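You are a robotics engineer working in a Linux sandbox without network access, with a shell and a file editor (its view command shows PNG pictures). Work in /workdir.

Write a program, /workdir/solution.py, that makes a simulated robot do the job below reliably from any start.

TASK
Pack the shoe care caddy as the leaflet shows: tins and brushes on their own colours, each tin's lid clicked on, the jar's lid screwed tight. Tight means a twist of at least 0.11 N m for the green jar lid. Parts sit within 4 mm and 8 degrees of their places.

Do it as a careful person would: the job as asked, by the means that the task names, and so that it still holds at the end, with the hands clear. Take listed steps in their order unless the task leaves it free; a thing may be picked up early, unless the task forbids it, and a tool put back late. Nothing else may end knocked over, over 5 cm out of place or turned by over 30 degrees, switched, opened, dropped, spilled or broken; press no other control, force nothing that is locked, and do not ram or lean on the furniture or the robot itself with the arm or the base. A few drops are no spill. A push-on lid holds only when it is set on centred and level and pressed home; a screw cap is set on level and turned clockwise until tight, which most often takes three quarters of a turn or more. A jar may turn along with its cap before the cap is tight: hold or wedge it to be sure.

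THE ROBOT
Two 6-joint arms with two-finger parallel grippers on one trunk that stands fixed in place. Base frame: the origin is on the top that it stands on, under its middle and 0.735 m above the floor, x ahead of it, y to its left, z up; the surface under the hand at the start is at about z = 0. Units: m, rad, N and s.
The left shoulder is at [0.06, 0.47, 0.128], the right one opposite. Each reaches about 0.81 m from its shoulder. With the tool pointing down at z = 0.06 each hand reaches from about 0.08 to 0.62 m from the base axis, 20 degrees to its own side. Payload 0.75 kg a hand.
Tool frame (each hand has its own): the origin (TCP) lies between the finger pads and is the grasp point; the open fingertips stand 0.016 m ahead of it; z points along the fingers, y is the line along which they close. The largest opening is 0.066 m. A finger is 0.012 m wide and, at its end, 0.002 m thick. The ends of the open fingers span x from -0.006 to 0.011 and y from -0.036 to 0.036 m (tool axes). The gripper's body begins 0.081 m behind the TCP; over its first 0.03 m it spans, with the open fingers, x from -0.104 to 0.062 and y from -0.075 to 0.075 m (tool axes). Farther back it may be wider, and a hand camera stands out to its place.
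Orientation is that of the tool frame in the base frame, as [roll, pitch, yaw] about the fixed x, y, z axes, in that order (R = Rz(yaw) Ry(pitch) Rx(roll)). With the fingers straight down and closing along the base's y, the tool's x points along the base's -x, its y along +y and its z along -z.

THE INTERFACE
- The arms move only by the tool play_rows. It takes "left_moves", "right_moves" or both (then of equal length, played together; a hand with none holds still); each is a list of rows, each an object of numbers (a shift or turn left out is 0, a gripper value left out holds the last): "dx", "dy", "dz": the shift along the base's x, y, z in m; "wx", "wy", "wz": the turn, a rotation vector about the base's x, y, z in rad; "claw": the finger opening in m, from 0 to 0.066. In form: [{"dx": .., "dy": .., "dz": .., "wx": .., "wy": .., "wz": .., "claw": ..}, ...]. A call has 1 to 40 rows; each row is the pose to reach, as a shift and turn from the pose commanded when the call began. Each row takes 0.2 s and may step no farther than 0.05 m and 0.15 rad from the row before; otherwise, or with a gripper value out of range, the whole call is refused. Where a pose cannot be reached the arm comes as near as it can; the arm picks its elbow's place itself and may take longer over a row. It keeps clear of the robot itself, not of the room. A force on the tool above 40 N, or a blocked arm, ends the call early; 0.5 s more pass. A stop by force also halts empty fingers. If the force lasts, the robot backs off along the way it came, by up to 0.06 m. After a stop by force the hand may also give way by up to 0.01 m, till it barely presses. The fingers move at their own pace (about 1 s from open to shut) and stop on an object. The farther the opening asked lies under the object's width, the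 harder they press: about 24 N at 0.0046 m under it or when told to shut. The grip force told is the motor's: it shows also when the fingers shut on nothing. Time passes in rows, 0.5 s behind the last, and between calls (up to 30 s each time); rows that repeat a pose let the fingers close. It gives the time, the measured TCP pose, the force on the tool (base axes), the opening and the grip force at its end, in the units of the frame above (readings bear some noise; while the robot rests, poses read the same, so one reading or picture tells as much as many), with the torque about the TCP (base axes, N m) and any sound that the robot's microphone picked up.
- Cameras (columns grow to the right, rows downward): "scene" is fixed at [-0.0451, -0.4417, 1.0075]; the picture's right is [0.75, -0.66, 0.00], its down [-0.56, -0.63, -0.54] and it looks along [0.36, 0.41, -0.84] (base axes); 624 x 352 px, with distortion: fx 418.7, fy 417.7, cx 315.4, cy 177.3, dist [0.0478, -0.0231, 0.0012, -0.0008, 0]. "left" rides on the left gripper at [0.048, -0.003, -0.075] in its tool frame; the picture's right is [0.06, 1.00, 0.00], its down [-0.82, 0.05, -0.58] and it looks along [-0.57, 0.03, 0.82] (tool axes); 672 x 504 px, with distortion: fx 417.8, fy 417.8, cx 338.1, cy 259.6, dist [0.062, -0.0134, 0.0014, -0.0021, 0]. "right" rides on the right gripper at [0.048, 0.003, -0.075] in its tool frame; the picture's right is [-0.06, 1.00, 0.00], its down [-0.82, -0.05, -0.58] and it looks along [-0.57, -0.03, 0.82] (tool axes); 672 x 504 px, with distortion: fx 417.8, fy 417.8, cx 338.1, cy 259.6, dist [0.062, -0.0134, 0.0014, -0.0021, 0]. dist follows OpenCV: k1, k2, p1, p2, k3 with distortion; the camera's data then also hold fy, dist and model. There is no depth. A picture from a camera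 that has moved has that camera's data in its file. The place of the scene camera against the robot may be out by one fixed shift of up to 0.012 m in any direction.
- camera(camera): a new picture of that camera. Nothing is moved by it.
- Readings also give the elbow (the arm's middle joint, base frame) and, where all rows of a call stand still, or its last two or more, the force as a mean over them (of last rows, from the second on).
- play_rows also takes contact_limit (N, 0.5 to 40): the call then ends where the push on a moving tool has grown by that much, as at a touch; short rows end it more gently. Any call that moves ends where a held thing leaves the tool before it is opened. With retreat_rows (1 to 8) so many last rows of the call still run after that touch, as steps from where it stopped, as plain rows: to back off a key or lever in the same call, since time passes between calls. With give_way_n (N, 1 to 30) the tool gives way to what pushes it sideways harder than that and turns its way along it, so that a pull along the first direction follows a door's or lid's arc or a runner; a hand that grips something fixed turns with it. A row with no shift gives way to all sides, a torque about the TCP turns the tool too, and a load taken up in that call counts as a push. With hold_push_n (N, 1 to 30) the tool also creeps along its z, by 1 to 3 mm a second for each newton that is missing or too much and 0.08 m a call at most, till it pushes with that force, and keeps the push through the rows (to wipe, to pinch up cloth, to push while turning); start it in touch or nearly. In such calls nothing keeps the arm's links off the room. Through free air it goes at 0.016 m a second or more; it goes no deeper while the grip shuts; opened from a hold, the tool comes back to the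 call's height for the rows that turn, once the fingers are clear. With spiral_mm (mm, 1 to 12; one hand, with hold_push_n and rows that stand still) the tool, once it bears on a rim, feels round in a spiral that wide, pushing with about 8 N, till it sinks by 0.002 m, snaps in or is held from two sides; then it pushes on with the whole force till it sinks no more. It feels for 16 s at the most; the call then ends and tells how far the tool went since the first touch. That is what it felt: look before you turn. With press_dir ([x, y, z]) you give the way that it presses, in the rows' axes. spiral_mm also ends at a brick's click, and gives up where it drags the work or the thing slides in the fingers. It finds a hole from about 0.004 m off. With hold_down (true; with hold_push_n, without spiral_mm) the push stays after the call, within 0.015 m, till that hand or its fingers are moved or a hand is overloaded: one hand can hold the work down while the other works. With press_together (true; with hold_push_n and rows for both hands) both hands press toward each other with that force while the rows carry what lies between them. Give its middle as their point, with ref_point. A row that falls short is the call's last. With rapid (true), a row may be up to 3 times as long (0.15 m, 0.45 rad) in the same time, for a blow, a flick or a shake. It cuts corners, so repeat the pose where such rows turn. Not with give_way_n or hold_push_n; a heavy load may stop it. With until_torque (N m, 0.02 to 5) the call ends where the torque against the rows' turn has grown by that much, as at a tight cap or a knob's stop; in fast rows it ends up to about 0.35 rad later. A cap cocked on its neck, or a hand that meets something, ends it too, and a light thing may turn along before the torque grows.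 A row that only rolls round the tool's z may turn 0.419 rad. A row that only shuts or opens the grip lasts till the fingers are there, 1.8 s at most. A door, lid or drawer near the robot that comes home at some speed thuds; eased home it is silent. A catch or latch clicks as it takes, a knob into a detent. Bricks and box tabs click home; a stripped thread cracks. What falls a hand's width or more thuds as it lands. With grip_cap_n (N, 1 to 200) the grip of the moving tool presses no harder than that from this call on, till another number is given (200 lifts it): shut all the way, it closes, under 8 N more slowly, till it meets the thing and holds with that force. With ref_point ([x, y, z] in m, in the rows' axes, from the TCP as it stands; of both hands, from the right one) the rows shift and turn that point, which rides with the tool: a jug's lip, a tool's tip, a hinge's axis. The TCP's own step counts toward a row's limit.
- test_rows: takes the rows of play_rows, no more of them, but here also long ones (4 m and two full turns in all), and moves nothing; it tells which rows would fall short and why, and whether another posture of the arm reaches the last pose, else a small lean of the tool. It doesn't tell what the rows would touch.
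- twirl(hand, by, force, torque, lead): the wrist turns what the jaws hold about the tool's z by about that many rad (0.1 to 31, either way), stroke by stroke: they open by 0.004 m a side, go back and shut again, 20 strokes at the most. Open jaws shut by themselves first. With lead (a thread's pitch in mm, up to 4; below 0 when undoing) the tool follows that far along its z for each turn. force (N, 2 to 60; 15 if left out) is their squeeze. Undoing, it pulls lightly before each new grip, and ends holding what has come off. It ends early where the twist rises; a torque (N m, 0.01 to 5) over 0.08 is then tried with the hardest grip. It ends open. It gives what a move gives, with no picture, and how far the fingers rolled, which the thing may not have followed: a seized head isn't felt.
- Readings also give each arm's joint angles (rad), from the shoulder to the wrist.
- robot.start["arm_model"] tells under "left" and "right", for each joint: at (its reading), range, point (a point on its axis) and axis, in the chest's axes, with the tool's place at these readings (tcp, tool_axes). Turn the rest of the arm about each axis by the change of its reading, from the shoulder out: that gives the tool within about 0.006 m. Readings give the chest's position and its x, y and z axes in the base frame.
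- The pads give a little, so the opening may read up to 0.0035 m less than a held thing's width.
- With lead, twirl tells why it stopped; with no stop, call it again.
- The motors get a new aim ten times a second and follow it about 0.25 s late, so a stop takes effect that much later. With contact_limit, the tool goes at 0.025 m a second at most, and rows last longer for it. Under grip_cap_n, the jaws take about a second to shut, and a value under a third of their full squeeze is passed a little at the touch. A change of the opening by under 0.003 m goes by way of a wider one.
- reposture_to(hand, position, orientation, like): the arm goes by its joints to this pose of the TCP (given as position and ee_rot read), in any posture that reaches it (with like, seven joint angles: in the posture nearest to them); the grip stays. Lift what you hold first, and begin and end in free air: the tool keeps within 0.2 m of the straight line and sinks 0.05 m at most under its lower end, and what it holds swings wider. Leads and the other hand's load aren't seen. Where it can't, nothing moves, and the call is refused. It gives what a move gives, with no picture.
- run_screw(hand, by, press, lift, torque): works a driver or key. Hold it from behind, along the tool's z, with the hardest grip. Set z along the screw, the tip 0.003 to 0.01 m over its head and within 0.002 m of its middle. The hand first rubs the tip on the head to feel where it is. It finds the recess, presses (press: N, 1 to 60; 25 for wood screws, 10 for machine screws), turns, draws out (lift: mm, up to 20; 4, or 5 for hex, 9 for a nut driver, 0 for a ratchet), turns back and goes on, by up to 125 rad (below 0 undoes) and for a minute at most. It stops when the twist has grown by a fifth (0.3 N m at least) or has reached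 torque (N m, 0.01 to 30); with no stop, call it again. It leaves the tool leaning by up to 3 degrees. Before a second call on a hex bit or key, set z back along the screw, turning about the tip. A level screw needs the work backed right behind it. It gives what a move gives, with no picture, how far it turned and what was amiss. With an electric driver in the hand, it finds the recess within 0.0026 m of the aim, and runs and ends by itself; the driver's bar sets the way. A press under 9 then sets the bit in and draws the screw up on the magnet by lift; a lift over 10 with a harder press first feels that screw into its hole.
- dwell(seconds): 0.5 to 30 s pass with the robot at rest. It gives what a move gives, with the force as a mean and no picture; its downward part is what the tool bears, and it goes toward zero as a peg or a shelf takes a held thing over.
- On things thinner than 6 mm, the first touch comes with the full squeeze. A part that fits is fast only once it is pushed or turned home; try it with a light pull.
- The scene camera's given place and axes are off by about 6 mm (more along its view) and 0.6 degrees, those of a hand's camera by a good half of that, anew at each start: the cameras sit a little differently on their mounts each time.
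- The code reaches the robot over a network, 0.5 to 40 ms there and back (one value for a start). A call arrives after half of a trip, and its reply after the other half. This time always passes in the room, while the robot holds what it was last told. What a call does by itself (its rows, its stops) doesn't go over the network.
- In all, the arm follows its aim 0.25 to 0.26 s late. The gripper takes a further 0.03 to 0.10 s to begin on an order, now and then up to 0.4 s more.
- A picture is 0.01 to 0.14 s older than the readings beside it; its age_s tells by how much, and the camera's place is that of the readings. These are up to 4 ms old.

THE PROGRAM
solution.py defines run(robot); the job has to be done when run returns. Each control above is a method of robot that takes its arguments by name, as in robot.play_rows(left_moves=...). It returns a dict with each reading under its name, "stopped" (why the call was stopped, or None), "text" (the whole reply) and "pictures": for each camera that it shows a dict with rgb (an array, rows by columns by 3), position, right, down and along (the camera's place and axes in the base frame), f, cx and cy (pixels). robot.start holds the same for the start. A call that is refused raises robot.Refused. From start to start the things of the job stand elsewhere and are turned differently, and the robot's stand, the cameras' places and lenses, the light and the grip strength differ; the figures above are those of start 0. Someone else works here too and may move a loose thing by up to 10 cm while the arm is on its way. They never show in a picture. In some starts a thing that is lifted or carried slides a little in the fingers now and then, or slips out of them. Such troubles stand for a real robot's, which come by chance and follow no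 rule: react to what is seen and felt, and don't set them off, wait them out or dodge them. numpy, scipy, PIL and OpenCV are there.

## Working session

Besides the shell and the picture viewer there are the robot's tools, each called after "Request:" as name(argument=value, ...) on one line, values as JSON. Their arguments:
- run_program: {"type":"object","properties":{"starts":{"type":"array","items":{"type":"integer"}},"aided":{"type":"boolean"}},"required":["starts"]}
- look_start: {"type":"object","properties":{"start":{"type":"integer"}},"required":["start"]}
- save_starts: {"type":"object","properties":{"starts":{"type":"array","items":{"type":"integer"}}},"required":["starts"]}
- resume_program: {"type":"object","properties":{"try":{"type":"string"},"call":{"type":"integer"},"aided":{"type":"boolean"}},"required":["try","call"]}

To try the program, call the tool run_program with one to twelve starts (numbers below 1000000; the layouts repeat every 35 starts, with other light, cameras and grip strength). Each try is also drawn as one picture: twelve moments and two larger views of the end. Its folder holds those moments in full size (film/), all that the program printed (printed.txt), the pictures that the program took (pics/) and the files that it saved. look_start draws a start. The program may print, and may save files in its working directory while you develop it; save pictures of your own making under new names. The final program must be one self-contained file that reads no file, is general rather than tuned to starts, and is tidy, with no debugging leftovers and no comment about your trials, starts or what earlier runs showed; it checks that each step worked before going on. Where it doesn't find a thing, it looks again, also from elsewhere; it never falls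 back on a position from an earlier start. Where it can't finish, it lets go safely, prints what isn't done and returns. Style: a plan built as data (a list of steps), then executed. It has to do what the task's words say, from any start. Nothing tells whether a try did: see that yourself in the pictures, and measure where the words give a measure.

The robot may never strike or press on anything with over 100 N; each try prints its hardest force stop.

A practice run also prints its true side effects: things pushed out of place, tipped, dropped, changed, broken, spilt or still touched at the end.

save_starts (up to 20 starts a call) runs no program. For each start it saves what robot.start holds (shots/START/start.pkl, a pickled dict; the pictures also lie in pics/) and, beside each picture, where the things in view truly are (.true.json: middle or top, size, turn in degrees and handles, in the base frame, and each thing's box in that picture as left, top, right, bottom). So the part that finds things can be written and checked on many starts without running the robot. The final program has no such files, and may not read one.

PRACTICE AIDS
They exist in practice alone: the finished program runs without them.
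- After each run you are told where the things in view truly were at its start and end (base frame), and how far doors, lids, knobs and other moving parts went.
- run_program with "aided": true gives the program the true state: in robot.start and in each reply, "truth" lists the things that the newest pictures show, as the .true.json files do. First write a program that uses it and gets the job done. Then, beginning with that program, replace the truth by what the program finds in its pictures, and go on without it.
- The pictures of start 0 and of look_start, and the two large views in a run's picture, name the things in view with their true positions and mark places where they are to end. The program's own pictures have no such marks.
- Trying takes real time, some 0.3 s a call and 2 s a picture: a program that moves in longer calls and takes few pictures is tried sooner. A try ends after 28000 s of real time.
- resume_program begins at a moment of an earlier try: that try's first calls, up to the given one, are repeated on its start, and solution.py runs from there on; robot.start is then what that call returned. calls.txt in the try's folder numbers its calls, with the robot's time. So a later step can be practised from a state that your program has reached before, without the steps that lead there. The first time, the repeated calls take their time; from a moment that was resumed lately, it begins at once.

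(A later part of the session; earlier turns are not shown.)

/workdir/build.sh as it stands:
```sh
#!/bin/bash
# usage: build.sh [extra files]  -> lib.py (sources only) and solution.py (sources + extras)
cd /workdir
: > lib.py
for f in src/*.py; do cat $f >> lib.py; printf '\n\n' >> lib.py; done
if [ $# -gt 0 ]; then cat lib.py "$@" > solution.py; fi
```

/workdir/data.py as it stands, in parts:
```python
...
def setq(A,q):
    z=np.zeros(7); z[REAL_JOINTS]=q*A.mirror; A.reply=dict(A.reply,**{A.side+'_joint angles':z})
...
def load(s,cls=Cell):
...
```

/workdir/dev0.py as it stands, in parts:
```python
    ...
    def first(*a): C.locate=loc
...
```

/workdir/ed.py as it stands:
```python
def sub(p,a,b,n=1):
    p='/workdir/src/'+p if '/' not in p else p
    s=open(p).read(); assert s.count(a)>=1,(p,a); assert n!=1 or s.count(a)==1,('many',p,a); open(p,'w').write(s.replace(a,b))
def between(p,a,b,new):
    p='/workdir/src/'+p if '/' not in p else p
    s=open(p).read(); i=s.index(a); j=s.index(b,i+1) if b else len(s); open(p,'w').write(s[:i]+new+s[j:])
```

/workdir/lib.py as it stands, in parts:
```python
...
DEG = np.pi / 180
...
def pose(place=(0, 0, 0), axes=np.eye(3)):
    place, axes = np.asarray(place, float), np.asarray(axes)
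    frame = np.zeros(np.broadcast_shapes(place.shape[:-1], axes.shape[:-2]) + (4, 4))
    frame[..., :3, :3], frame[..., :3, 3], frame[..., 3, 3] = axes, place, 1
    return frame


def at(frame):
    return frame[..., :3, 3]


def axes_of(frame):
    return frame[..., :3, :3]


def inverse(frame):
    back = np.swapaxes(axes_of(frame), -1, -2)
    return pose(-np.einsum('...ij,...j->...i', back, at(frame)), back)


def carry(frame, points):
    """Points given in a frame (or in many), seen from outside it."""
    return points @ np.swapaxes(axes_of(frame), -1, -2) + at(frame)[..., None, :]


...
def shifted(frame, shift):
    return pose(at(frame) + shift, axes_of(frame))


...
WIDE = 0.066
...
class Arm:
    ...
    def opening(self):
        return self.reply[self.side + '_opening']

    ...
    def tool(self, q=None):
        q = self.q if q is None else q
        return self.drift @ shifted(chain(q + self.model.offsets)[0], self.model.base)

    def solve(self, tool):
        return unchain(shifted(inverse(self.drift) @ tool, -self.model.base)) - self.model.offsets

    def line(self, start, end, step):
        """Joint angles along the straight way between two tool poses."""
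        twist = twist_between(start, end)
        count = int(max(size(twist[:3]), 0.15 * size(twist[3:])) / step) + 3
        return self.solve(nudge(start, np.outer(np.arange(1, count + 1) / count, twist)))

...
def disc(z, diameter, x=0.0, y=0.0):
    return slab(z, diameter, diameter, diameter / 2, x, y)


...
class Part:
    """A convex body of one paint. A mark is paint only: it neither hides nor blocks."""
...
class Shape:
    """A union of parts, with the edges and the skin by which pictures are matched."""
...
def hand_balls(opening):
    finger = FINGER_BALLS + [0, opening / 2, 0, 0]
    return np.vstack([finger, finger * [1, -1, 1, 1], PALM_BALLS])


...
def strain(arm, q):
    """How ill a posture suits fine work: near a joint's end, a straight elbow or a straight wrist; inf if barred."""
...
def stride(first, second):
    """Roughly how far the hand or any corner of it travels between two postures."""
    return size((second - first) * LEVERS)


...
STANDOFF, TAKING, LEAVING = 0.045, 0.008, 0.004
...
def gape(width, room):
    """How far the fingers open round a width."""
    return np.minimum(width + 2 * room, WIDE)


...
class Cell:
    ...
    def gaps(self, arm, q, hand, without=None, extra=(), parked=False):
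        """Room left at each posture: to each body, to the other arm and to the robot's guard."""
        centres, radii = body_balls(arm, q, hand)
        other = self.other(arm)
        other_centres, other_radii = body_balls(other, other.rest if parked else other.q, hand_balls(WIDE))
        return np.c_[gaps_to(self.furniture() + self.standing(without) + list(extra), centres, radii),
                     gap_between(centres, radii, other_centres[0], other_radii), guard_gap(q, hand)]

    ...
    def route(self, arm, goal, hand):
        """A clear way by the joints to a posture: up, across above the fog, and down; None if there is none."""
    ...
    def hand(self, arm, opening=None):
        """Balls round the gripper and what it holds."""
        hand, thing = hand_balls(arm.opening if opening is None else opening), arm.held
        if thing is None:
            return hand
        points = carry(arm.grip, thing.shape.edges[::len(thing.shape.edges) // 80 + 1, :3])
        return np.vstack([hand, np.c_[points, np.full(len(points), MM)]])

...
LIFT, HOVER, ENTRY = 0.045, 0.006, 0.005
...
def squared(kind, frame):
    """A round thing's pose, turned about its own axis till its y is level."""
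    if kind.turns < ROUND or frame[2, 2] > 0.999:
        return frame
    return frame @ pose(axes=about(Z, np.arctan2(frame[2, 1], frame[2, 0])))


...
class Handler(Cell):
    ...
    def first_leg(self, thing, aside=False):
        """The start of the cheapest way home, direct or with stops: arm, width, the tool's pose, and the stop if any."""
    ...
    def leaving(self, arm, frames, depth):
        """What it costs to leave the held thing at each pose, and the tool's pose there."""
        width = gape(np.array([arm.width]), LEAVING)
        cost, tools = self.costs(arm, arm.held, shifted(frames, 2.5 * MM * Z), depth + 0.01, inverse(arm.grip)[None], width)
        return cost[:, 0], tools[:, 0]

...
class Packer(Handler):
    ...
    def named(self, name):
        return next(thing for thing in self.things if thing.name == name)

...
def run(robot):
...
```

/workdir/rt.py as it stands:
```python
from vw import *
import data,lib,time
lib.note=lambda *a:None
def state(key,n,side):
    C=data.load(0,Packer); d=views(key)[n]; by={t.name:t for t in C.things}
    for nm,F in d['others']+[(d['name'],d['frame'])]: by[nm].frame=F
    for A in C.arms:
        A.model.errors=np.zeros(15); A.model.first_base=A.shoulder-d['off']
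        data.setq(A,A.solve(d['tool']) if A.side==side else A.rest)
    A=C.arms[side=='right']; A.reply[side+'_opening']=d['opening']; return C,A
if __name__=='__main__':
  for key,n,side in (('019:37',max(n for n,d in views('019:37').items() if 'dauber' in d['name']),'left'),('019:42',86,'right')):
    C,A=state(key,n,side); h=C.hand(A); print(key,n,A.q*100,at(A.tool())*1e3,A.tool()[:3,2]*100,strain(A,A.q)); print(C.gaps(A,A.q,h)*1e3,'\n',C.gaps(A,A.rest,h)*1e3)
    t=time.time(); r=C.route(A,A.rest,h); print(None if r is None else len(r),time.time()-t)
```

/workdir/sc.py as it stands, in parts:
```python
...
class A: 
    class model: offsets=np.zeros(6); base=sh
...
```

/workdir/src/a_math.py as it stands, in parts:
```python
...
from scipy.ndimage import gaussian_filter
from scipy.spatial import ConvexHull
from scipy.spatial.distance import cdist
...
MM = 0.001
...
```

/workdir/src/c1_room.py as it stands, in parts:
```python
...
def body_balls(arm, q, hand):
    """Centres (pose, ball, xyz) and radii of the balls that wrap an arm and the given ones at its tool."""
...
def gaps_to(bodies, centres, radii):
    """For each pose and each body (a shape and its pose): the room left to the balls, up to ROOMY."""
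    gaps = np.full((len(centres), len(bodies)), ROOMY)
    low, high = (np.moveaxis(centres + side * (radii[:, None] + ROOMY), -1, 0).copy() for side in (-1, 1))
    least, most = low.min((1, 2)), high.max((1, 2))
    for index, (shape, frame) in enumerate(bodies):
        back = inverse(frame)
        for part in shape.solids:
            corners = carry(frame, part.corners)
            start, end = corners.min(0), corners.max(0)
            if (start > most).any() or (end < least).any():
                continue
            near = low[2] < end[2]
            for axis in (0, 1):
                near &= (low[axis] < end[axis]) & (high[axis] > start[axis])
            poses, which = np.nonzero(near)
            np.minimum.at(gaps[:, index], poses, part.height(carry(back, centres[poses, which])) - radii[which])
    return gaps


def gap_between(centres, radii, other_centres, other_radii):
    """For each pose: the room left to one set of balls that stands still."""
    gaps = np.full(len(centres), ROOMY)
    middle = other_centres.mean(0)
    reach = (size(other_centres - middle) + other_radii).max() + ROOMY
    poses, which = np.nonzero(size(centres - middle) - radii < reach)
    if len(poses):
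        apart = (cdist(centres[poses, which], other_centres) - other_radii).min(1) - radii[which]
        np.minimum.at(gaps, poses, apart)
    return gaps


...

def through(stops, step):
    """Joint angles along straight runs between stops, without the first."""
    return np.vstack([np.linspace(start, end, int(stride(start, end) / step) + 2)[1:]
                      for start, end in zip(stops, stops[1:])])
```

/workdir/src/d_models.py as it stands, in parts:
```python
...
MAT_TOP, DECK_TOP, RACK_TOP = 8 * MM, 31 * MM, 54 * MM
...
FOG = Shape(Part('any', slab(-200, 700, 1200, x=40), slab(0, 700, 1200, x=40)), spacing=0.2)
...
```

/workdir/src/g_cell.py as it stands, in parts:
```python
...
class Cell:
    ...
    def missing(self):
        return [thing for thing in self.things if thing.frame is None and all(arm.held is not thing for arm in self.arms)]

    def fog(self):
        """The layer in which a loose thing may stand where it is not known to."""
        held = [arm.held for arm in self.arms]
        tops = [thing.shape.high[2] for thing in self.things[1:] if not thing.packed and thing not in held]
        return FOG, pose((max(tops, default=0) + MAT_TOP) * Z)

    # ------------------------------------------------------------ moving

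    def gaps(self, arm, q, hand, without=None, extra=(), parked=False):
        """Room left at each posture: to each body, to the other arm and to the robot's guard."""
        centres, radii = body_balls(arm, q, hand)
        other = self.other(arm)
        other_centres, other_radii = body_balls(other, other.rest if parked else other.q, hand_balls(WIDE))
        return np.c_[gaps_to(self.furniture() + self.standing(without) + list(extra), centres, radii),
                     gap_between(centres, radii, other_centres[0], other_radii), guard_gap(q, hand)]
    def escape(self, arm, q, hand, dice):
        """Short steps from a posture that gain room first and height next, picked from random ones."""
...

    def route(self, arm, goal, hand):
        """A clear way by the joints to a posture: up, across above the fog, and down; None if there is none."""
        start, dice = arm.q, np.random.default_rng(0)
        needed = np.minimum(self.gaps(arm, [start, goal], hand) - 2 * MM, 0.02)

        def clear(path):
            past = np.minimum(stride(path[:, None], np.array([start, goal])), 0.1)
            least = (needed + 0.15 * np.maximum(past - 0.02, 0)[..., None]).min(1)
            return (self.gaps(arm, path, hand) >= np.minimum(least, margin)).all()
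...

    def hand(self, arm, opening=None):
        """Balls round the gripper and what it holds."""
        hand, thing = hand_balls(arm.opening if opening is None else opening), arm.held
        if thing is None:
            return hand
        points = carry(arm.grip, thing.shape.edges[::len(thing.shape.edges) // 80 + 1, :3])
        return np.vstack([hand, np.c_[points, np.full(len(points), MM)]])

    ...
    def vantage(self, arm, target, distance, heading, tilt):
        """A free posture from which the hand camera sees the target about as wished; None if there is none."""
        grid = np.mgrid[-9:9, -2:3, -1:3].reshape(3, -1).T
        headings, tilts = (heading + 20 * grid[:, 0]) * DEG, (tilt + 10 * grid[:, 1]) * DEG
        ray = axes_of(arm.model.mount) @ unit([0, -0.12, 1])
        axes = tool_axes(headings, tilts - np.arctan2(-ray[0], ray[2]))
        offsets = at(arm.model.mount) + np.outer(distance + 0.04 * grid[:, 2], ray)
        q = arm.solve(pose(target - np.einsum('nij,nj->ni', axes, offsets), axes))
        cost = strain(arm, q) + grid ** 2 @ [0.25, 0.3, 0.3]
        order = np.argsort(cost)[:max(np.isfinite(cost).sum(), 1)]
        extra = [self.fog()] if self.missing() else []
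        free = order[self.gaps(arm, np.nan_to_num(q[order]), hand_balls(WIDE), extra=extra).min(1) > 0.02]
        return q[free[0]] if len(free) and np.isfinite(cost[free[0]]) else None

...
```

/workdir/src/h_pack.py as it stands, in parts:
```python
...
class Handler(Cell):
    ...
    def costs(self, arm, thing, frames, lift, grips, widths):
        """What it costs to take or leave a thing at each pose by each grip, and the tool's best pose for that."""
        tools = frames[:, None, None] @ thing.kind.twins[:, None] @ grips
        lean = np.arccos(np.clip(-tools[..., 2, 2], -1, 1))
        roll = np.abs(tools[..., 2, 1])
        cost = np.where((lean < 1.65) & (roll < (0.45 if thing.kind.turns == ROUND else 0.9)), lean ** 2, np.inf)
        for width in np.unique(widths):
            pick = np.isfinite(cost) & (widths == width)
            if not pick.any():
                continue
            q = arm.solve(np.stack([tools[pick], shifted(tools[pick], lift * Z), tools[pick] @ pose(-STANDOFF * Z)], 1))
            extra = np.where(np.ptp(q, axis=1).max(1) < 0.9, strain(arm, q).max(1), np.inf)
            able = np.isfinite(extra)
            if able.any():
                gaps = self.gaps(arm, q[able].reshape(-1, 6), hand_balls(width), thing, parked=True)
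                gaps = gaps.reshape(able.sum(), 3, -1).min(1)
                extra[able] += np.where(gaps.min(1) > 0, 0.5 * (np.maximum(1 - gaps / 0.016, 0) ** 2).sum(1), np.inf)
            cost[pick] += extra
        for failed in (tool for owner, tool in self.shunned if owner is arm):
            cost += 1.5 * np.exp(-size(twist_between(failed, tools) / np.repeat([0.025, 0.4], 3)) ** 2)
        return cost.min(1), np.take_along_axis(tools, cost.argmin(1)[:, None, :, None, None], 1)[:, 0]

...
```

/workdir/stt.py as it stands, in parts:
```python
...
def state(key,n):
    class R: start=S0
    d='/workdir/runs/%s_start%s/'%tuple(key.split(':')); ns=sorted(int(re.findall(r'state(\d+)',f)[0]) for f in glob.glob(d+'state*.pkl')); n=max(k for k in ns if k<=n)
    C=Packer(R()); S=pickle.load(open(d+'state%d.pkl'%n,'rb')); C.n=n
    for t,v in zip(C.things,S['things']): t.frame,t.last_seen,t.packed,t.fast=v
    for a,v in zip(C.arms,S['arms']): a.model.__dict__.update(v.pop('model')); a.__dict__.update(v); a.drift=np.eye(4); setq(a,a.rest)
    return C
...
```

```bash
cd /workdir && cat src/c0_shapes.py && cat ed.py && cat /tmp/t.py
```

```text
# ---------------------------------------------------------------- shapes

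BEVELS = unit(np.delete(np.mgrid[-1:2, -1:2, -1:2].reshape(3, -1).T, 13, 0))


def slab(z, length, width, corner=0.0, x=0.0, y=0.0):
    """Corners of a level rectangle, rounded by corner. All sizes of shapes are given in mm."""
    steps = int(min(10, np.ceil(2.5 * np.sqrt(corner))))
    angles = (np.arange(4)[:, None] + np.linspace(0, 1, steps + 1)) * np.pi / 2
    hubs = np.array([[1, 1], [-1, 1], [-1, -1], [1, -1]]) * (np.array([length, width]) / 2 - corner)
    rim = (hubs[:, None] + corner * np.stack([np.cos(angles), np.sin(angles)], -1)).reshape(-1, 2)
    return np.c_[rim + [x, y], np.full(len(rim), z)]


def disc(z, diameter, x=0.0, y=0.0):
    return slab(z, diameter, diameter, diameter / 2, x, y)


def edge_rows(start, end, normals, spacing):
    """Rows of: a point on an edge, its direction, the normals of its two faces, its share of the length."""
    count = int(size(end - start) / spacing) + 1
    rest = np.r_[unit(end - start), np.ravel(normals), size(end - start) / count]
    return [np.r_[start + (end - start) * (i + 0.5) / count, rest] for i in range(count)]


class Part:
    """A convex body of one paint. A mark is paint only: it neither hides nor blocks."""

    def __init__(self, paint, *corners, mark=False):
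        self.paint, self.mark = list(PAINTS).index(paint), mark
        self.hull = ConvexHull(np.unique(np.vstack(corners).round(4), axis=0) * MM)
        self.corners = self.hull.points[self.hull.vertices]
        self.planes = np.unique(self.hull.equations.round(6), axis=0)
        self.walls = np.unique(np.vstack([self.planes, np.c_[BEVELS, -(self.corners @ BEVELS.T).max(0)].round(6)]), axis=0)

    def height(self, points):
        """How far points lie outside."""
        return (points @ self.walls[:, :3].T + self.walls[:, 3]).max(-1)

    def hides(self, points, eye, margin):
        near = points @ self.planes[:, :3].T + self.planes[:, 3] - margin
        far = self.planes[:, :3] @ eye + self.planes[:, 3] - margin
        cross = near / np.where(np.abs(near - far) < 1e-12, 1e-12, near - far)
        enter, leave = np.where(near > 0, cross, 0).max(1), np.where(far > 0, cross, 1).min(1)
        return (enter < leave) & ~((near > 0) & (far > 0)).any(1)

    def edges(self, spacing):
        rows, hull = [], self.hull
        for face, (ends, others) in enumerate(zip(hull.simplices, hull.neighbors)):
            for skip, other in enumerate(others):
                normals = hull.equations[[face, other], :3]
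                if other > face and normals[0] @ normals[1] < 0.9999:
                    rows += edge_rows(*hull.points[np.delete(ends, skip)], normals, spacing)
        return np.array(rows)

    def skin(self, spacing):
        """Points spread evenly over the faces, and their normals."""
        corners = self.hull.points[self.hull.simplices]
        areas = np.cumsum(size(np.cross(corners[:, 1] - corners[:, 0], corners[:, 2] - corners[:, 0]))) / 2
        order = np.arange(int(areas[-1] / spacing ** 2) + 1) + 0.5
        faces = np.searchsorted(areas, order / len(order) * areas[-1])
        out, across = np.sqrt(order * 0.7549 % 1), order * 0.5698 % 1
        shares = np.stack([1 - out, out * across, out * (1 - across)], 1)
        return np.einsum('nk,nkd->nd', shares, corners[faces]), self.hull.equations[faces, :3]


def mark(paint, outline, inward=-Z):
    """A patch of paint with this outline, on a face that has the body on its inward side."""
    return Part(paint, outline - 0.05 * inward, outline + 0.5 * inward, mark=True)


class Shape:
    """A union of parts, with the edges and the skin by which pictures are matched."""

    def __init__(self, *parts, spacing=3 * MM):
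        self.parts, self.spacing = parts, spacing
        self.solids = [part for part in parts if not part.mark]
        self.corners = np.vstack([part.corners for part in self.solids])
        self.low, self.high = self.corners.min(0), self.corners.max(0)
        self.middle, self.reach = (self.low + self.high) / 2, size(self.high - self.low) / 2
        edges, skin = [], []
        for part in parts:
            rows, (points, normals) = part.edges(spacing), part.skin(1.5 * spacing)
            edges.append(rows[self.height(rows[:, :3]) > -0.1 * MM])
            bare = np.min([other.height(points + 0.02 * MM * normals) for other in parts], 0) > 0
            skin.append(np.c_[points, normals, np.full(len(points), part.paint)][bare])
        self.edges, skin = np.vstack(edges), np.vstack(skin)
        self.skin, self.normals, self.paints = skin[:, :3], skin[:, 3:6], skin[:, 6].astype(int)

    def height(self, points):
        return np.min([part.height(points) for part in self.solids], 0)

    def hides(self, points, eye, margin=-0.15 * MM):
        """Which points this shape hides from the eye; all are given in its own frame."""
        rays, hidden = unit(points - eye), np.zeros(len(points), bool)
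        close = size(np.cross(rays, self.middle - eye)) < self.reach + margin
        for part in self.solids if close.any() else ():
            hidden[close] |= part.hides(points[close], eye, margin)
        return hidden

    def outline(self, eye):
        """The contours and creases that the eye sees, as edge rows that end with 1 for a contour."""
        rows = self.edges
        first, second = (((eye - rows[:, :3]) * rows[:, i:i + 3]).sum(1) > 0 for i in (6, 9))
        sharp = (rows[:, 6:9] * rows[:, 9:12]).sum(1) < 0.5
        rows = np.c_[rows, first != second][(first != second) | (first & sharp)]
        return rows[~self.hides(rows[:, :3], eye)]


def shell(paint, thickness, rings):
    """A thin body whose edges curl toward y. Each ring gives its height, its half width and its curl."""
    angles = np.radians([0, 25, 48, 70, 90, 110, 132, 155, 180, 205, 228, 250, 270, 290, 312, 335])
    grid = np.array([np.c_[half * np.cos(angles), thickness / 2 * (np.sin(angles) - 1) + curl * np.cos(angles) ** 2,
                           np.full(16, z)] for z, half, curl in rings])
    shape = Shape(*(Part(paint, *grid[ring:ring + 2, np.r_[side:side + 3, -side - 2:1 - side]])
                    for ring in range(len(rings) - 1) for side in (0, 2, 4, 6)))
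    grid, after = grid * MM, np.roll(grid, -1, 1) * MM
    faces = np.vstack([[[-Z] * 16], unit(np.cross(after[1:] - grid[:-1], grid[1:] - after[:-1])), [[Z] * 16]])
    rows = []
    for ring, side in np.ndindex(grid.shape[:2]):
        rows += edge_rows(grid[ring, side], after[ring, side], faces[ring:ring + 2, side], shape.spacing)
        if ring:
            rows += edge_rows(*grid[ring - 1:ring + 1, side], faces[ring, [side - 1, side]], shape.spacing)
    shape.edges = np.array(rows)
    return shape
def sub(p,a,b,n=1):
    p='/workdir/src/'+p if '/' not in p else p
    s=open(p).read(); assert s.count(a)>=1,(p,a); assert n!=1 or s.count(a)==1,('many',p,a); open(p,'w').write(s.replace(a,b))
def between(p,a,b,new):
    p='/workdir/src/'+p if '/' not in p else p
    s=open(p).read(); i=s.index(a); j=s.index(b,i+1) if b else len(s); open(p,'w').write(s[:i]+new+s[j:])
import pickle,sys,os
sys.path.insert(0,'/workdir'); os.chdir('/tmp')
import solution as S
s0=pickle.load(open('/workdir/shots/35/start.pkl','rb'))
class R:
    class Refused(Exception): pass
    start=dict(s0,pictures={})
    def camera(s,camera): return s0
    def play_rows(s,**k): print('moves'); raise SystemExit
S.run(R())
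```

```bash
cd /workdir && cat > q2.py <<'E'
from stt import *
C=state('028:71',290); th=C.named('eraser'); th.frame=th.frame if th.frame is not None else th.last_seen
print(at(th.frame)*1e3, axes_of(th.frame)*100); print([A.model.base*1e3 for A in C.arms])
k=th.kind
for A in C.arms:
  for g,w in zip(k.grips,k.widths):
    for tw in k.twins:
      t=th.frame@tw@g; lean=np.arccos(-t[2,2]); roll=abs(t[2,1])
      if lean<1.2 and roll<.9:
        q=A.solve(np.array([t,shifted(t,LIFT*Z),t@pose(-STANDOFF*Z)])); s=strain(A,q).max()
        gp=C.gaps(A,np.nan_to_num(q),hand_balls(gape(w,TAKING)),th,parked=True).min(0)
        print(A.side,'lean %.0f'%(lean/DEG),'z',t[:3,2]*100,'s %.1f'%s,'q',q[0]*100,'gap',gp.argmin(),'%.1f'%(gp.min()*1e3))
print(A.limits)
E
OMP_NUM_THREADS=1 python3 q2.py; for k in 45 53; do grep -n "TROUBLE" runs/028_start$k/notes.txt | cut -c1-90 | awk '{k=$4$5$6$7$8; if(k!=l)print; l=k}'; done
```

```text
[-204.6  -76.3    8.5] [[ -81.9   -0.4   57.3]
 [ -57.3   -1.5  -81.9]
 [   1.2 -100.     1. ]]
[array([-292.5,  429.5,  128.5]), array([-300.1, -508.8,  126. ])]
left lean 1 z [  -0.4   -1.5 -100. ] s 0.0 q [-136.3   84.    95.2    0.6  131.4  -37.7] gap 3 -2.5
left lean 14 z [-15.2  19.8 -96.8] s inf q [nan nan nan nan nan nan] gap 0 30.0
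left lean 29 z [-29.   39.7 -87.1] s inf q [nan nan nan nan nan nan] gap 0 30.0
left lean 44 z [-40.8  56.9 -71.4] s inf q [nan nan nan nan nan nan] gap 0 30.0
left lean 59 z [-49.8  70.2 -50.8] s inf q [nan nan nan nan nan nan] gap 0 30.0
left lean 59 z [-49.8  70.2 -50.8] s inf q [nan nan nan nan nan nan] gap 0 30.0
left lean 44 z [-40.8  56.9 -71.4] s inf q [nan nan nan nan nan nan] gap 0 30.0
left lean 29 z [-29.   39.7 -87.1] s inf q [nan nan nan nan nan nan] gap 0 30.0
left lean 14 z [-15.2  19.8 -96.8] s inf q [nan nan nan nan nan nan] gap 0 30.0
left lean 1 z [  -0.4   -1.5 -100. ] s 0.0 q [-136.7   81.6   99.9    0.6  129.2  276. ] gap 3 -1.9
right lean 1 z [  -0.4   -1.5 -100. ] s 0.0 q [124.2  36.8 179.8   7.  100.  227.8] gap 3 -2.5
right lean 14 z [-15.2  19.8 -96.8] s 0.0 q [113.   30.  194.   37.7  81.2 196.7] gap 3 -2.5
right lean 29 z [-29.   39.7 -87.1] s 0.1 q [100.9  28.5 205.6  80.7  73.7 151. ] gap 12 -5.1
right lean 44 z [-40.8  56.9 -71.4] s 0.3 q [ 89.5  33.3 213.9 123.2  81.6 103.8] gap 12 -33.5
right lean 59 z [-49.8  70.2 -50.8] s 0.5 q [ 80.1  44.1 217.9 151.7 101.2  69. ] gap 0 -45.9
right lean 59 z [-49.8  70.2 -50.8] s 0.5 q [  81.    42.7  217.7  151.4  101.  -243.1] gap 12 -13.4
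right lean 44 z [-40.8  56.9 -71.4] s 0.3 q [  90.7   32.5  213.1  122.5   81.5 -208. ] gap 3 -3.5
right lean 29 z [-29.   39.7 -87.1] s 0.1 q [ 102.3   28.4  204.5   79.9   73.9 -160.9] gap 3 -3.5
right lean 14 z [-15.2  19.8 -96.8] s 0.0 q [ 114.2   30.5  192.5   37.3   81.8 -115.8] gap 3 -2.1
right lean 1 z [  -0.4   -1.5 -100. ] s 0.0 q [125.3  37.8 178.2   7.1 100.6 -85.3] gap 3 -1.9
[[-3.1  3.1]
 [-1.8  1.2]
 [ 0.   3.1]
 [-3.1  3.1]
 [-1.8  2.2]
 [-3.1  3.1]]
24:  65   212 TROUBLE the held thing left the tool (injected)
206: 309   758 TROUBLE beige brush does not go in
276: 406   976 TROUBLE the held thing left the tool (injected)
337: 506  1242 TROUBLE jar is out of reach
25:  67   224 TROUBLE the held thing left the tool (injected)
27: 189   583 TROUBLE first dauber is not to be found
31: 362  1114 TROUBLE first dauber is out of reach
35: 369  1148 TROUBLE first dauber is not where it was
101: 451  1306 TROUBLE the held thing left the tool (injected)
184: 690  1954 TROUBLE beige brush is out of reach
273: 828  2354 TROUBLE the held thing left the tool (injected)
```

```bash
cd /workdir && cat p1.py par.sh lay.py 2>/dev/null | head -90; cat rt2.py | head -40
```

```text
from data import *
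import time
P=pickle.load(open('poses.pkl','rb'))
ORDER=['first dauber','second dauber','horn','eraser','stick','black brush','beige brush','red tin','blue tin','yellow tin','red lid','blue lid','yellow lid','jar','jar lid']
for s in map(int,sys.argv[1:]):
    C=load(s,Handler); by={t.name:t for t in C.things}; t0=time.time(); txt=''
    for A in C.arms: setq(A,A.rest)
    for n,F in P[s]:
        th=by[n] if by[n].frame is None else by['second dauber']; th.frame=F
    for n in ORDER:
        th=by[n]; legs=[]
        for k in range(4):
            th.frame=squared(th.kind,th.frame); p=C.first_leg(th)
            if p is None: legs.append('NONE'); break
            A,w,T,stop,c=p; G=th.entry if stop is None else stop; grip=inverse(th.frame)@T
            (c2,),(T2,)=C.costs(A,th,G[None],.03,grip[None],np.array([w+.008]))
            legs.append('%s%.1f(%.0f>%.0f)'%(A.side[0],c,np.arccos(-T[2,2].clip(-1,1))/DEG,np.arccos(-T2[0,2,2].clip(-1,1))/DEG)); th.frame=G
            if stop is None: break
        th.frame=th.home; th.packed=True
        if len(legs)>1 or legs[0]=='NONE' or c>1.2: txt+=' | %s %s'%(n.replace(' dauber',''),' '.join(legs))
    print(s,'%.0fs'%(time.time()-t0),txt,flush=True)
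#!/bin/bash
export OMP_NUM_THREADS=1 OPENBLAS_NUM_THREADS=1
python3 $1 0 1 2 3 5 6 > /tmp/a.txt 2>&1 & python3 $1 8 9 12 21 27 29 >/tmp/b.txt 2>&1; wait; cat /tmp/a.txt /tmp/b.txt
import json,numpy as np,cv2
T=json.load(open('truth_all.json'))
import lib
col={'beige travel brush':(85,145,190),'black travel brush':(20,20,20),'blue wax lid':(255,140,90),'blue wax tin':(160,60,0),'red wax lid':(110,110,255),'red wax tin':(0,0,170),'yellow wax lid':(90,240,255),'yellow wax tin':(0,160,200),'dauber brush':(255,0,255),'green jar lid':(0,160,0),'shoe cream jar':(255,255,255),'pocket horn':(0,120,255),'proofing stick':(160,160,0),'suede eraser':(130,30,100)}
ims=[]
for s in range(35):
    L=T[str(s)]; h=[t for t in L if t['name']=='pocket horn']; c=[t for t in L if t['name']=='shoe care caddy']
    off=np.array(h[0]['centre'][:2])-[.091,-.341] if h else np.array(c[0]['centre'][:2]) if c else np.array([.358,.042])
    if not h: print(s,'no horn',bool(c))
    im=np.full((230,390,3),190,np.uint8); k=300
    P=lambda x,y:(int(195-y*k),int(120-x*k))
    def poly(c,sz,yaw,co,th=-1):
        R=np.array([[np.cos(yaw),-np.sin(yaw)],[np.sin(yaw),np.cos(yaw)]]); p=np.array([[1,1],[-1,1],[-1,-1],[1,-1]])*np.array(sz)/2@R.T+c
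        cv2.fillConvexPoly(im,np.array([P(*q) for q in p]),co)
    poly((.009,0),(.319,.879),0,(160,150,140)); poly((0,0),(.194,.32),0,(62,100,148)); poly((.284,0),(.194,.42),0,(230,230,230)); poly((.094,-.285),(.045,.165),0,(120,170,210))
    cv2.circle(im,P(-off[0],-off[1]),int(.052*k),(90,90,90),-1)
    for sg in(1,-1): cv2.circle(im,P(.06-off[0],sg*.47-off[1]),int(.1*k),(90,90,90),-1)
    cv2.line(im,P(.4,.605),P(-.4,.605),(0,0,0),2)
    for t in L:
        if t['name'] not in col: continue
        c=np.array(t['centre'][:2])-off; sz=t['size']; co=col[t['name']]
        if t['tilt']>60 and 'travel' not in t['name']:
            poly(c,(sz[0],sz[2]),np.radians(t['yaw']),co); cv2.putText(im,'L',P(*c),0,.4,(0,0,255),1)
        elif abs(sz[0]-sz[1])<.001 and t['name']!='shoe cream jar': cv2.circle(im,P(*c),int(sz[0]/2*k),co,-1)
        else: poly(c,sz[:2],np.radians(t['yaw']),co)
    cv2.putText(im,str(s),(3,14),0,.5,(0,0,0),1); ims.append(im)
from tools import sheet
sheet(ims,'v/lay.png',cols=5,labels=['']*35)
from rt import *
C,A=state('019:37',5,'left'); h=C.hand(A); print(A.q*100,at(A.tool())*1e3,A.tool()[:3,2]*100,strain(A,A.q)); print(C.gaps(A,A.q,h)*1e3); r=C.route(A,A.rest,h); print(None if r is None else len(r))
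th=C.named('second dauber'); print(at(th.frame)*1e3); R,w,tool,stop,c=C.first_leg(th); data.setq(A,A.rest); g=R.solve(tool@pose(-STANDOFF*Z)); print(R.side,g*100,C.gaps(R,g,C.hand(R))*1e3); r=C.route(R,g,C.hand(R)); print(None if r is None else len(r))
print(A.limits*100)
```

```bash
cd /workdir && cat > p9.py <<'E'
from data import *
import time,lib
lib.note=lambda *a:None
P=pickle.load(open('poses.pkl','rb'))
ORDER=['first dauber','second dauber','horn','eraser','stick','black brush','beige brush','red tin','blue tin','yellow tin','red lid','blue lid','yellow lid','jar','jar lid']
import os
cache=pickle.load(open('/tmp/legs%s.pkl'%sys.argv[1],'rb')) if os.path.exists('/tmp/legs%s.pkl'%sys.argv[1]) else {}
rows=[]
for s in map(int,sys.argv[1:]):
    C=load(s,Handler); by={t.name:t for t in C.things}; txt=''
    for A in C.arms: setq(A,A.rest)
    for n,F in P[s]:
        th=by[n] if by[n].frame is None else by['second dauber']; th.frame=F
    for n in ORDER:
        th=by[n]; txt+=' |'
        for k in range(4):
            th.frame=squared(th.kind,th.frame)
            if (s,n,k) not in cache:
                p=C.first_leg(th); cache[s,n,k]=p and (p[0].side,)+p[1:]
            p=cache[s,n,k]
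            if p is None: break
            A,w,T,stop,c=p; A=C.arms[A=='right']; G=th.entry if stop is None else stop
            A.grip=inverse(th.frame)@T; A.grip=inverse(A.grip); A.held=th; A.width=w; th.frame=None; A.reply=dict(A.reply,**{A.side+'_opening':w})
            setq(A,A.solve(shifted(T,LIFT*Z))); depth=th.depth*(stop is None)
            (c2,),(T2,)=C.leaving(A,G[None],depth); t0=time.process_time()
            path=C.route(A,A.solve(shifted(T2,(depth+.022)*Z)),C.hand(A)); dt=time.process_time()-t0
            if path is None: txt+=' NONE'
            else:
                pts=carry(A.tool(path)@A.grip,th.shape.corners); z=pts[...,2].min(1); L=stride(path[1:],path[:-1]).sum(); rows.append((ORDER.index(n),z.mean(),z.max(),L,dt)); txt+=' %d'%(z.max()*1e3)
            A.held=None; th.frame=G; setq(A,A.rest); A.reply[A.side+'_opening']=WIDE
            if stop is None: break
        th.frame=th.home; th.packed=True
    print(s,txt,flush=True)
pickle.dump(cache,open('/tmp/legs%s.pkl'%sys.argv[1],'wb'))
R=np.array(rows); print('mean z %.0f, mean max %.0f, len %.2f, time %.2f max %.2f'%(R[:,1].mean()*1e3,R[:,2].mean()*1e3,R[:,3].mean(),R[:,4].mean(),R[:,4].max()))
E
rm -f /tmp/legs*.pkl; time ./par.sh p9.py
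```

```text
0  | 169 | 216 | 204 | 219 | 103 | 120 85 | 145 85 | 85 | 86 | 155 | 146 | 104 | 98 | 169 | 265
1  | 291 189 | 281 180 | 203 | 294 205 | 169 | 124 85 | 164 | 108 | 142 | 155 | 98 | 154 | 107 | 169 | 209
2  | 171 | 186 | 202 | 191 | 178 | 102 85 | 151 | 85 | 143 | 279 | 75 | 155 | 101 | 170 | 210
3  | 209 173 | 209 181 | 204 | 193 | 117 | 108 85 | 153 | 87 | 165 | 155 | 77 | 88 | 75 | 312 | 210
5  | 212 274 | 208 | 117 | 185 | 178 | 171 | 145 | 141 | 85 | 284 | 295 | 294 | 177 | 216 | 238
6  | 207 174 | 207 182 | 116 | 178 | 132 108 | 165 | 89 | 155 | 147 | 161 | 98 | 294 | 288 | 203 | 216
mean z 123, mean max 168, len 0.74, time 0.16 max 0.52
8  | 205 173 | 281 181 | 202 | 191 | 101 | 123 85 | 78 151 | 85 | 142 | 160 | 75 | 79 | 91 | 169 | 210
9  | 225 | 208 181 | 203 | 148 206 | 82 | 120 85 | 160 | 283 | 142 | 155 | 168 | 155 | 92 | 170 | 210
12  | 280 172 | 208 180 | 202 | 188 | 93 | 124 85 | 151 | 105 | 141 | 86 | 98 | 84 | 166 | 174 | 208
21  | 223 | 213 | 202 | 190 | 82 | 103 85 | 150 | 282 | 142 | 155 | 86 | 100 | 80 | 313 | 209
27  | 174 292 | 213 | 202 | 191 | 108 | 116 85 | 151 | 88 | 157 | 296 | 74 | 79 | 167 | 113 | 95
29  | 285 266 | 206 173 | 116 | 256 | 84 138 | 174 | 95 | 85 | 103 | 98 | 98 | 149 | 91 | 174 | 287
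mean z 118, mean max 157, len 0.72, time 0.15 max 0.33
real	1m22.581s
user	2m26.335s
sys	0m6.364s
```

```bash
cd /workdir && cat > e1.py <<'E'
from ed import *
between('g_cell.py','    def fog(self):','    # ------------------------------------------------------------ moving','''    def fog(self):
        """The room in which loose things may stand unknown: round where they were seen or, if missing, anywhere."""
        loose = [thing for thing in self.things[1:] if thing.frame is not None and not thing.packed]
        bodies = [carry(thing.frame, thing.shape.corners) for thing in loose]
        return [(HAZE, pose(np.r_[body.mean(0)[:2], np.ptp(body[:, 2]) + MAT_TOP])) for body in bodies] \\
            + [(FOG, pose((thing.shape.high[2] + MAT_TOP) * Z)) for thing in self.missing()]

''')
between('g_cell.py','    def route(self','    def hand(self','''    def detours(self, arm, start, goal):
        """Postures between two others in which the held thing hangs low, here and there."""
        tools = arm.tool(np.linspace(start, goal, 5)[1:-1])
        tools = shifted(tools, -np.outer(foot_height(arm, tools), Z))
        shifts = np.array([[x, y, z] for x in (-0.24, -0.16, -0.08, 0) for y in (-0.07, 0, 0.07) for z in (0.06, 0.09, 0.13)])
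        q = arm.solve(shifted(tools[:, None], shifts)).reshape(-1, 6)
        return q[np.isfinite(strain(arm, q))]

    def route(self, arm, goal, hand):
        """A clear way by the joints to a posture: up, across above the fog, and down; None if there is none."""
        start, dice, fog = arm.q, np.random.default_rng(0), self.fog()
        needed = np.minimum(self.gaps(arm, [start, goal], hand) - 2 * MM, 0.02)

        def clear(path, high=False):
            past = np.minimum(stride(path[:, None], np.array([start, goal])), 0.1)
            least = np.minimum((needed + 0.15 * np.maximum(past - 0.02, 0)[..., None]).min(1), margin)
            above = gaps_to(fog if high else [], *body_balls(arm, path, hand)) > 0.01
            return above.all(1) & (self.gaps(arm, path, hand) >= least).all(1)

        def ways_out(q):
            tool = arm.tool(q)
            ways = [[q], [q, q - [0, 0.2, 0, 0, 0, 0]], [q, q - [0, 0.3, 0.25, 0, 0, 0]]]
            ways += [[q, *arm.line(tool, shifted(tool, rise * Z), 0.05)] for rise in (0.02, 0.04, 0.06, 0.08, 0.1, 0.15)]
            if margin < 0.018:
                way = self.escape(arm, q, hand, dice)
                ways += [way[:3], way[:5], way[:7], way]
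            ways += [way + [end] for way in ways[::2] for end in (np.r_[q[0], arm.rest[1:]], arm.rest)]
            return [way for way in ways if np.isfinite(strain(arm, np.array(way[1:]).reshape(-1, 6))).all()
                    and clear(through([q] + way, 0.01)).all()]

        for margin in (0.018, 0.015, 0.01, 0.005):
            ups, downs = ways_out(start), ways_out(goal)
            stops = np.array([way[-1] for way in ups + downs]).reshape(-1, 6)
            if arm.held and len(detours := self.detours(arm, start, goal)):
                stops = np.vstack([stops, detours[clear(detours, True)][:60]])
            # A graph of the stops, the start and the goal, whose runs are checked only once they lie on the best way.
            efforts, checked = np.pad(effort(arm, stops[:, None], stops), (0, 2)), set()
            for index, way in enumerate(ups + downs):
                link = (-2, index) if index < len(ups) else (index, -1)
                efforts[link] = effort(arm, np.array(way), np.array(way[1:] + way[-1:])).sum()
            direct = np.zeros(efforts.shape, bool)
            direct[:len(ups), len(ups):len(ups + downs)] = direct[-2] = direct[:, -1] = True
            while order := cheapest(efforts * (direct | (len(checked) < 100))):
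                for link in set(zip(order, order[1:])) - checked:
                    across = through(stops[list(link)], 0.012)
                    checked.add(link)
                    efforts[link] *= all(clear(part, len(across) > 3).all() for part in (across[::4], across))
                if all(efforts[link] for link in zip(order, order[1:])):
                    return through([*ups[order[0]], *stops[order], *downs[order[-1] - len(ups)][::-1]], 0.03)
        return None

''')
sub('g_cell.py',"extra = [self.fog()] if self.missing() else []","extra = self.fog() if self.missing() else []")
sub('c1_room.py','''def through(stops, step):
    """Joint angles along straight runs between stops, without the first."""
    return np.vstack([np.linspace(start, end, int(stride(start, end) / step) + 2)[1:]
                      for start, end in zip(stops, stops[1:])])''','''def through(stops, step):
    """Joint angles along straight runs between stops, without the first."""
    return np.vstack([np.linspace(start, end, int(stride(start, end) / step) + 2)[1:]
                      for start, end in zip(stops, stops[1:]) if end is stops[-1] or (start != end).any()] or stops[-1:])


def foot_height(arm, tool):
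    """How high the lowest corner of the held thing is at these poses of the tool."""
    frame, corners = tool @ arm.grip, arm.held.shape.corners
    return frame[..., 2, 3] + (frame[..., 2, :3] @ corners[::len(corners) // 60 + 1].T).min(-1)


def effort(arm, first, second):
    """What a straight run between postures costs: its length, and more the higher a held thing is carried."""
    height = foot_height(arm, arm.tool(np.linspace(first, second, 5))) if arm.held else np.zeros(1)
    return (0.005 + stride(first, second)) * (1 + (height / 0.06) ** 2).mean(0)


def cheapest(costs):
    """The stops on the cheapest way from a graph's last node but one to its last; none if there is no way."""
    before, order = dijkstra(costs, indices=len(costs) - 2, return_predecessors=True)[1], [-1]
    while before[order[0]] >= 0:
        order.insert(0, before[order[0]])
    return order[1:-1]''')
sub('c1_room.py'," if end is stops[-1] or (start != end).any()] or stops[-1:])"," if (start != end).any()] or stops[-1:])")
sub('a_math.py','from scipy.spatial import ConvexHull','from scipy.sparse.csgraph import dijkstra\nfrom scipy.spatial import ConvexHull')
sub('d_models.py',"POLE = ","HAZE = Shape(Part('any', disc(-200, 320), disc(0, 320)), spacing=0.2)\nPOLE = ")
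sub('c1_room.py',"for start, end in zip(stops, stops[1:]) if (start != end).any()] or stops[-1:])","for start, end in zip(stops, stops[1:]) if (start != end).any()] or [stops[-1]])")
E
python3 e1.py && ./build.sh dev0.py && time ./par.sh p9.py
```

```text
0  | 153 | 78 | 78 | 90 | 78 | 59 75 | 132 60 | 90 | 76 | 89 | 90 | 89 | 90 | 62 | 265
1  | 291 78 | 154 78 | 129 | 69 118 | 89 | 72 59 | 69 | 63 | 142 | 61 | 72 | 73 | 71 | 169 | 209
2  | 98 | 89 | 89 | 78 | 84 | 65 75 | 61 | 75 | 89 | 63 | 68 | 89 | 68 | 170 | 210
3  | 152 78 | 144 78 | 78 | 113 | 93 | 50 55 | 61 | 64 | 165 | 155 | 68 | 69 | 68 | 312 | 95
5  | 154 78 | 86 | 117 | 79 | 89 | 60 | 60 | 90 | 55 | 284 | 295 | 294 | 89 | 89 | 95
6  | 153 78 | 95 78 | 78 | 78 | 89 78 | 75 | 59 | 89 | 79 | 63 | 89 | 94 | 88 | 89 | 95
mean z 82, mean max 103, len 0.68, time 0.50 max 2.04
8  | 157 78 | 142 78 | 89 | 89 | 78 | 74 75 | 45 62 | 75 | 90 | 64 | 68 | 68 | 73 | 169 | 210
9  | 225 | 154 78 | 98 | 148 98 | 89 | 64 75 | 64 | 76 | 64 | 60 | 149 | 89 | 85 | 89 | 210
12  | 72 78 | 152 78 | 116 | 84 | 78 | 67 75 | 75 | 75 | 90 | 59 | 68 | 69 | 77 | 174 | 208
21  | 161 | 89 | 116 | 109 | 78 | 62 75 | 75 | 282 | 90 | 79 | 68 | 72 | 68 | 313 | 209
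27  | 174 98 | 89 | 89 | 78 | 78 | 84 89 | 75 | 75 | 157 | 274 | 88 | 73 | 90 | 60 | 95
29  | 285 89 | 154 78 | 78 | 80 | 65 78 | 173 | 61 | 90 | 83 | 80 | 88 | 89 | 69 | 89 | 287
mean z 83, mean max 105, len 0.67, time 0.49 max 1.34
real	1m7.870s
user	2m3.685s
sys	0m1.143s
```

```bash
cd /workdir && sed -e 's/rows.append((ORDER/(z.max()>.15) and print(" ",n,A.side,"q0",A.q*100,"q1",path[-1]*100,"from",at(A.tool())*1e3,"to",at(T2)*1e3,"det",len(C.detours(A,A.q,path[-1])),"\\n     ",(pts.mean(1)[::4]*1e3).astype(int).tolist()); rows.append((ORDER/' -e 's/^pickle.dump(cache.*//' -e "s/%sys.argv\[1\]/%0/g" p9.py > p9b.py && OMP_NUM_THREADS=1 python3 p9b.py 2 5 | cut -c1-260
```

```text
  jar left q0 [-36.6  47.9 137.8 -30.3 128.4 135.8] q1 [-109.    76.6   86.4  -15.6  133.4   45.1] from [131.1 199.8  89.6] to [ -59.  -115.3   60.9] det 104 
      [[131, 200, 103], [131, 200, 183], [104, 104, 187], [55, 11, 192], [-16, -74, 200], [-58, -116, 145]]
  jar lid left q0 [-31.6  47.9 146.6   5.6 100.2 277.4] q1 [-116.4   73.9   83.7    6.8  137.9  269.9] from [189.3 274.6  64.6] to [ -60.8 -113.2   86.7] det 104 
      [[191, 274, 66], [188, 246, 118], [157, 135, 145], [98, 32, 173], [14, -56, 200], [-60, -112, 191]]
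2  | 98 | 89 | 89 | 78 | 84 | 65 75 | 61 | 75 | 89 | 63 | 68 | 89 | 68 | 170 | 210
  first dauber right q0 [  19.5    7.2  172.1  -12.4  138.2 -156.7] q1 [151.2  66.4  90.8 -12.4 160.3 170.3] from [  65.6 -409.9  160.2] to [-252.1   59.2  109.5] det 101 
      [[65, -412, 141], [65, -412, 201], [71, -379, 222], [73, -309, 222], [60, -237, 220], [33, -165, 216], [-9, -98, 210], [-65, -38, 201], [-134, 11, 191], [-212, 47, 179], [-254, 60, 162], [-254, 60, 132], [-254, 60, 92]]
  yellow tin left q0 [-30.2  68.8 107.3  -5.6 115.4  44. ] q1 [-117.2   64.   112.2   14.1  115.6  -32.6] from [248.5 297.   73.8] to [-58.8 -35.2  53.4] det 102 
      [[237, 300, 76], [188, 317, 151], [128, 337, 216], [59, 360, 268], [13, 363, 292], [41, 290, 259], [50, 208, 220], [36, 122, 174], [0, 39, 122], [-58, -34, 66]]
  red lid left q0 [-51.6 -43.9 255.3   3.5 104.6 -61.6] q1 [-99.6  33.6 159.7   3.6 122.8 276.2] from [-141.2  390.8   71.7] to [-61.6 116.5  58.7] det 108 
      [[-131, 385, 73], [-84, 372, 130], [-44, 368, 188], [-14, 371, 247], [5, 380, 304], [20, 324, 261], [20, 265, 215], [5, 205, 166], [-26, 150, 114]]
  blue lid left q0 [-103.7  -17.3  232.6   13.7  103.9  237.1] q1 [-110.7   39.8  152.    13.2   99.5  -27.2] from [-156.9  272.8   71.5] to [-58.8  39.8  59.1] det 108 
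      [[-148, 263, 72], [-135, 233, 130], [-131, 212, 193], [-134, 201, 257], [-130, 181, 287], [-91, 114, 209], [-66, 61, 121]]
5  | 154 78 | 86 | 117 | 79 | 89 | 60 | 60 | 90 | 55 | 284 | 295 | 294 | 89 | 89 | 95
mean z 86, mean max 110, len 0.69, time 0.49 max 1.11
```

```bash
cd /workdir && sed -i 's/len(checked) < 100/len(checked) < 600/' src/g_cell.py && ./build.sh dev0.py && OMP_NUM_THREADS=1 python3 p9b.py 2 5 | cut -c1-260; cat > /tmp/pr.py <<'E'
import cProfile,pstats,sys,runpy
sys.argv=['p9b.py','2']; sys.path.insert(0,'/workdir')
cProfile.run("runpy.run_path('p9b.py',run_name='__main__')",'/tmp/o.prof'); pstats.Stats('/tmp/o.prof').sort_stats('cumtime').print_stats('lib.py',14)
E
OMP_NUM_THREADS=1 python3 /tmp/pr.py | tail -18 | cut -c1-110
```

```text
2  | 98 | 89 | 89 | 78 | 84 | 65 75 | 61 | 75 | 89 | 63 | 68 | 89 | 68 | 89 | 95
  first dauber right q0 [  19.5    7.2  172.1  -12.4  138.2 -156.7] q1 [151.2  66.4  90.8 -12.4 160.3 170.3] from [  65.6 -409.9  160.2] to [-252.1   59.2  109.5] det 101 
      [[65, -412, 141], [65, -412, 201], [71, -379, 222], [73, -309, 222], [60, -237, 220], [33, -165, 216], [-9, -98, 210], [-65, -38, 201], [-134, 11, 191], [-212, 47, 179], [-254, 60, 162], [-254, 60, 132], [-254, 60, 92]]
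  yellow tin left q0 [-30.2  68.8 107.3  -5.6 115.4  44. ] q1 [-117.2   64.   112.2   14.1  115.6  -32.6] from [248.5 297.   73.8] to [-58.8 -35.2  53.4] det 102 
      [[251, 296, 84], [237, 290, 164], [181, 270, 132], [117, 261, 101], [54, 203, 101], [5, 143, 101], [-32, 84, 99], [-39, 29, 88], [-53, -22, 71]]
  red lid left q0 [-51.6 -43.9 255.3   3.5 104.6 -61.6] q1 [-99.6  33.6 159.7   3.6 122.8 276.2] from [-141.2  390.8   71.7] to [-61.6 116.5  58.7] det 108 
      [[-131, 385, 73], [-84, 372, 130], [-44, 368, 188], [-14, 371, 247], [5, 380, 304], [7, 321, 246], [-10, 264, 186], [-47, 217, 125], [-66, 183, 93], [-60, 149, 85], [-59, 115, 74]]
  blue lid left q0 [-103.7  -17.3  232.6   13.7  103.9  237.1] q1 [-110.7   39.8  152.    13.2   99.5  -27.2] from [-156.9  272.8   71.5] to [-58.8  39.8  59.1] det 108 
      [[-148, 263, 72], [-135, 233, 130], [-131, 212, 193], [-134, 201, 257], [-131, 184, 283], [-96, 131, 194], [-76, 97, 98], [-62, 51, 80]]
5  | 154 78 | 86 | 117 | 79 | 89 | 60 | 60 | 90 | 55 | 156 | 295 | 294 | 89 | 89 | 95
mean z 77, mean max 99, len 0.72, time 0.70 max 3.86

   ncalls  tottime  percall  cumtime  percall filename:lineno(function)
       16    0.036    0.002    8.953    0.560 /workdir/lib.py:1315(route)
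     1662    0.043    0.000    7.319    0.004 /workdir/lib.py:1320(clear)
     1694    0.026    0.000    6.541    0.004 /workdir/lib.py:1290(gaps)
     3356    1.199    0.000    4.870    0.001 /workdir/lib.py:554(gaps_to)
     1950    0.004    0.000    4.694    0.002 /workdir/lib.py:1353(<genexpr>)
       32    0.007    0.000    2.648    0.083 /workdir/lib.py:1326(ways_out)
        1    0.003    0.003    2.004    2.004 /workdir/lib.py:1(<module>)
     5050    0.196    0.000    1.179    0.000 /workdir/lib.py:544(body_balls)
   157701    0.851    0.000    1.171    0.000 /workdir/lib.py:52(carry)
     7395    0.390    0.000    1.169    0.000 /workdir/lib.py:108(chain)
       24    0.008    0.000    0.948    0.039 /workdir/lib.py:455(__init__)
    50131    0.496    0.000    0.889    0.000 /workdir/lib.py:416(height)
      563    0.005    0.000    0.866    0.002 /workdir/lib.py:619(effort)
       15    0.020    0.001    0.862    0.057 /workdir/lib.py:705(__init__)
```

```bash
cd /workdir && cat > e1.py <<'E'
from ed import *
sub('g_cell.py','len(checked) < 600','len(checked) < 400')
sub('c1_room.py','''        back = inverse(frame)
        for part in shape.solids:
''','''        middle = frame[:3, :3] @ shape.middle + frame[:3, 3]
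        if (np.maximum(middle - most, least - middle) > shape.reach).any():
            continue
        back = inverse(frame)
        for part in shape.solids:
''')
sub('c1_room.py','''            np.minimum.at(gaps[:, index], poses, part.height''','''            if len(poses):
                np.minimum.at(gaps[:, index], poses, part.height''')
sub('h_pack.py','''            able = np.isfinite(extra)
''','''            able = np.isfinite(extra)
            extra[able] += 0.3 * stride(q[able, 0], arm.q) * (arm.held is thing)
''')
E
python3 e1.py && ./build.sh dev0.py && time ./par.sh p9.py
```

```text
0  | 133 | 78 | 78 | 90 | 78 | 59 75 | 89 60 | 89 | 75 | 89 | 89 | 90 | 90 | 62 | 95
1  | 291 78 | 203 78 | 129 | 69 118 | 89 | 72 59 | 63 | 63 | 90 | 61 | 89 | 73 | 80 | 152 | 96
2  | 78 | 89 | 89 | 78 | 78 | 65 75 | 61 | 75 | 89 | 77 | 68 | 89 | 68 | 89 | 95
3  | 152 78 | 209 78 | 78 | 113 | 93 | 50 55 | 61 | 64 | 120 | 81 | 68 | 69 | 68 | 89 | 95
5  | 212 78 | 86 | 117 | 79 | 78 | 60 | 60 | 90 | 55 | 156 | 295 | 294 | 89 | 89 | 95
6  | 153 78 | 95 78 | 78 | 78 | 89 78 | 75 | 59 | 90 | 79 | 63 | 89 | 94 | 88 | 89 | 95
mean z 74, mean max 94, len 0.66, time 0.50 max 3.09
8  | 152 78 | 142 78 | 89 | 89 | 78 | 74 75 | 45 63 | 75 | 90 | 65 | 68 | 68 | 84 | 89 | 95
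9  | 145 | 90 78 | 98 | 148 98 | 78 | 64 75 | 64 | 89 | 64 | 59 | 145 | 88 | 77 | 89 | 95
12  | 72 78 | 208 78 | 116 | 84 | 78 | 67 75 | 76 | 75 | 90 | 59 | 88 | 69 | 77 | 174 | 95
21  | 129 | 89 | 116 | 105 | 78 | 62 75 | 76 | 154 | 90 | 79 | 68 | 72 | 68 | 313 | 95
27  | 174 98 | 89 | 89 | 78 | 78 | 84 89 | 89 | 75 | 157 | 89 | 88 | 73 | 90 | 60 | 95
29  | 285 89 | 89 78 | 78 | 80 | 65 78 | 173 | 61 | 90 | 83 | 89 | 88 | 90 | 74 | 89 | 287
mean z 75, mean max 96, len 0.66, time 0.54 max 2.88
real	1m9.710s
user	2m7.829s
sys	0m0.961s
```

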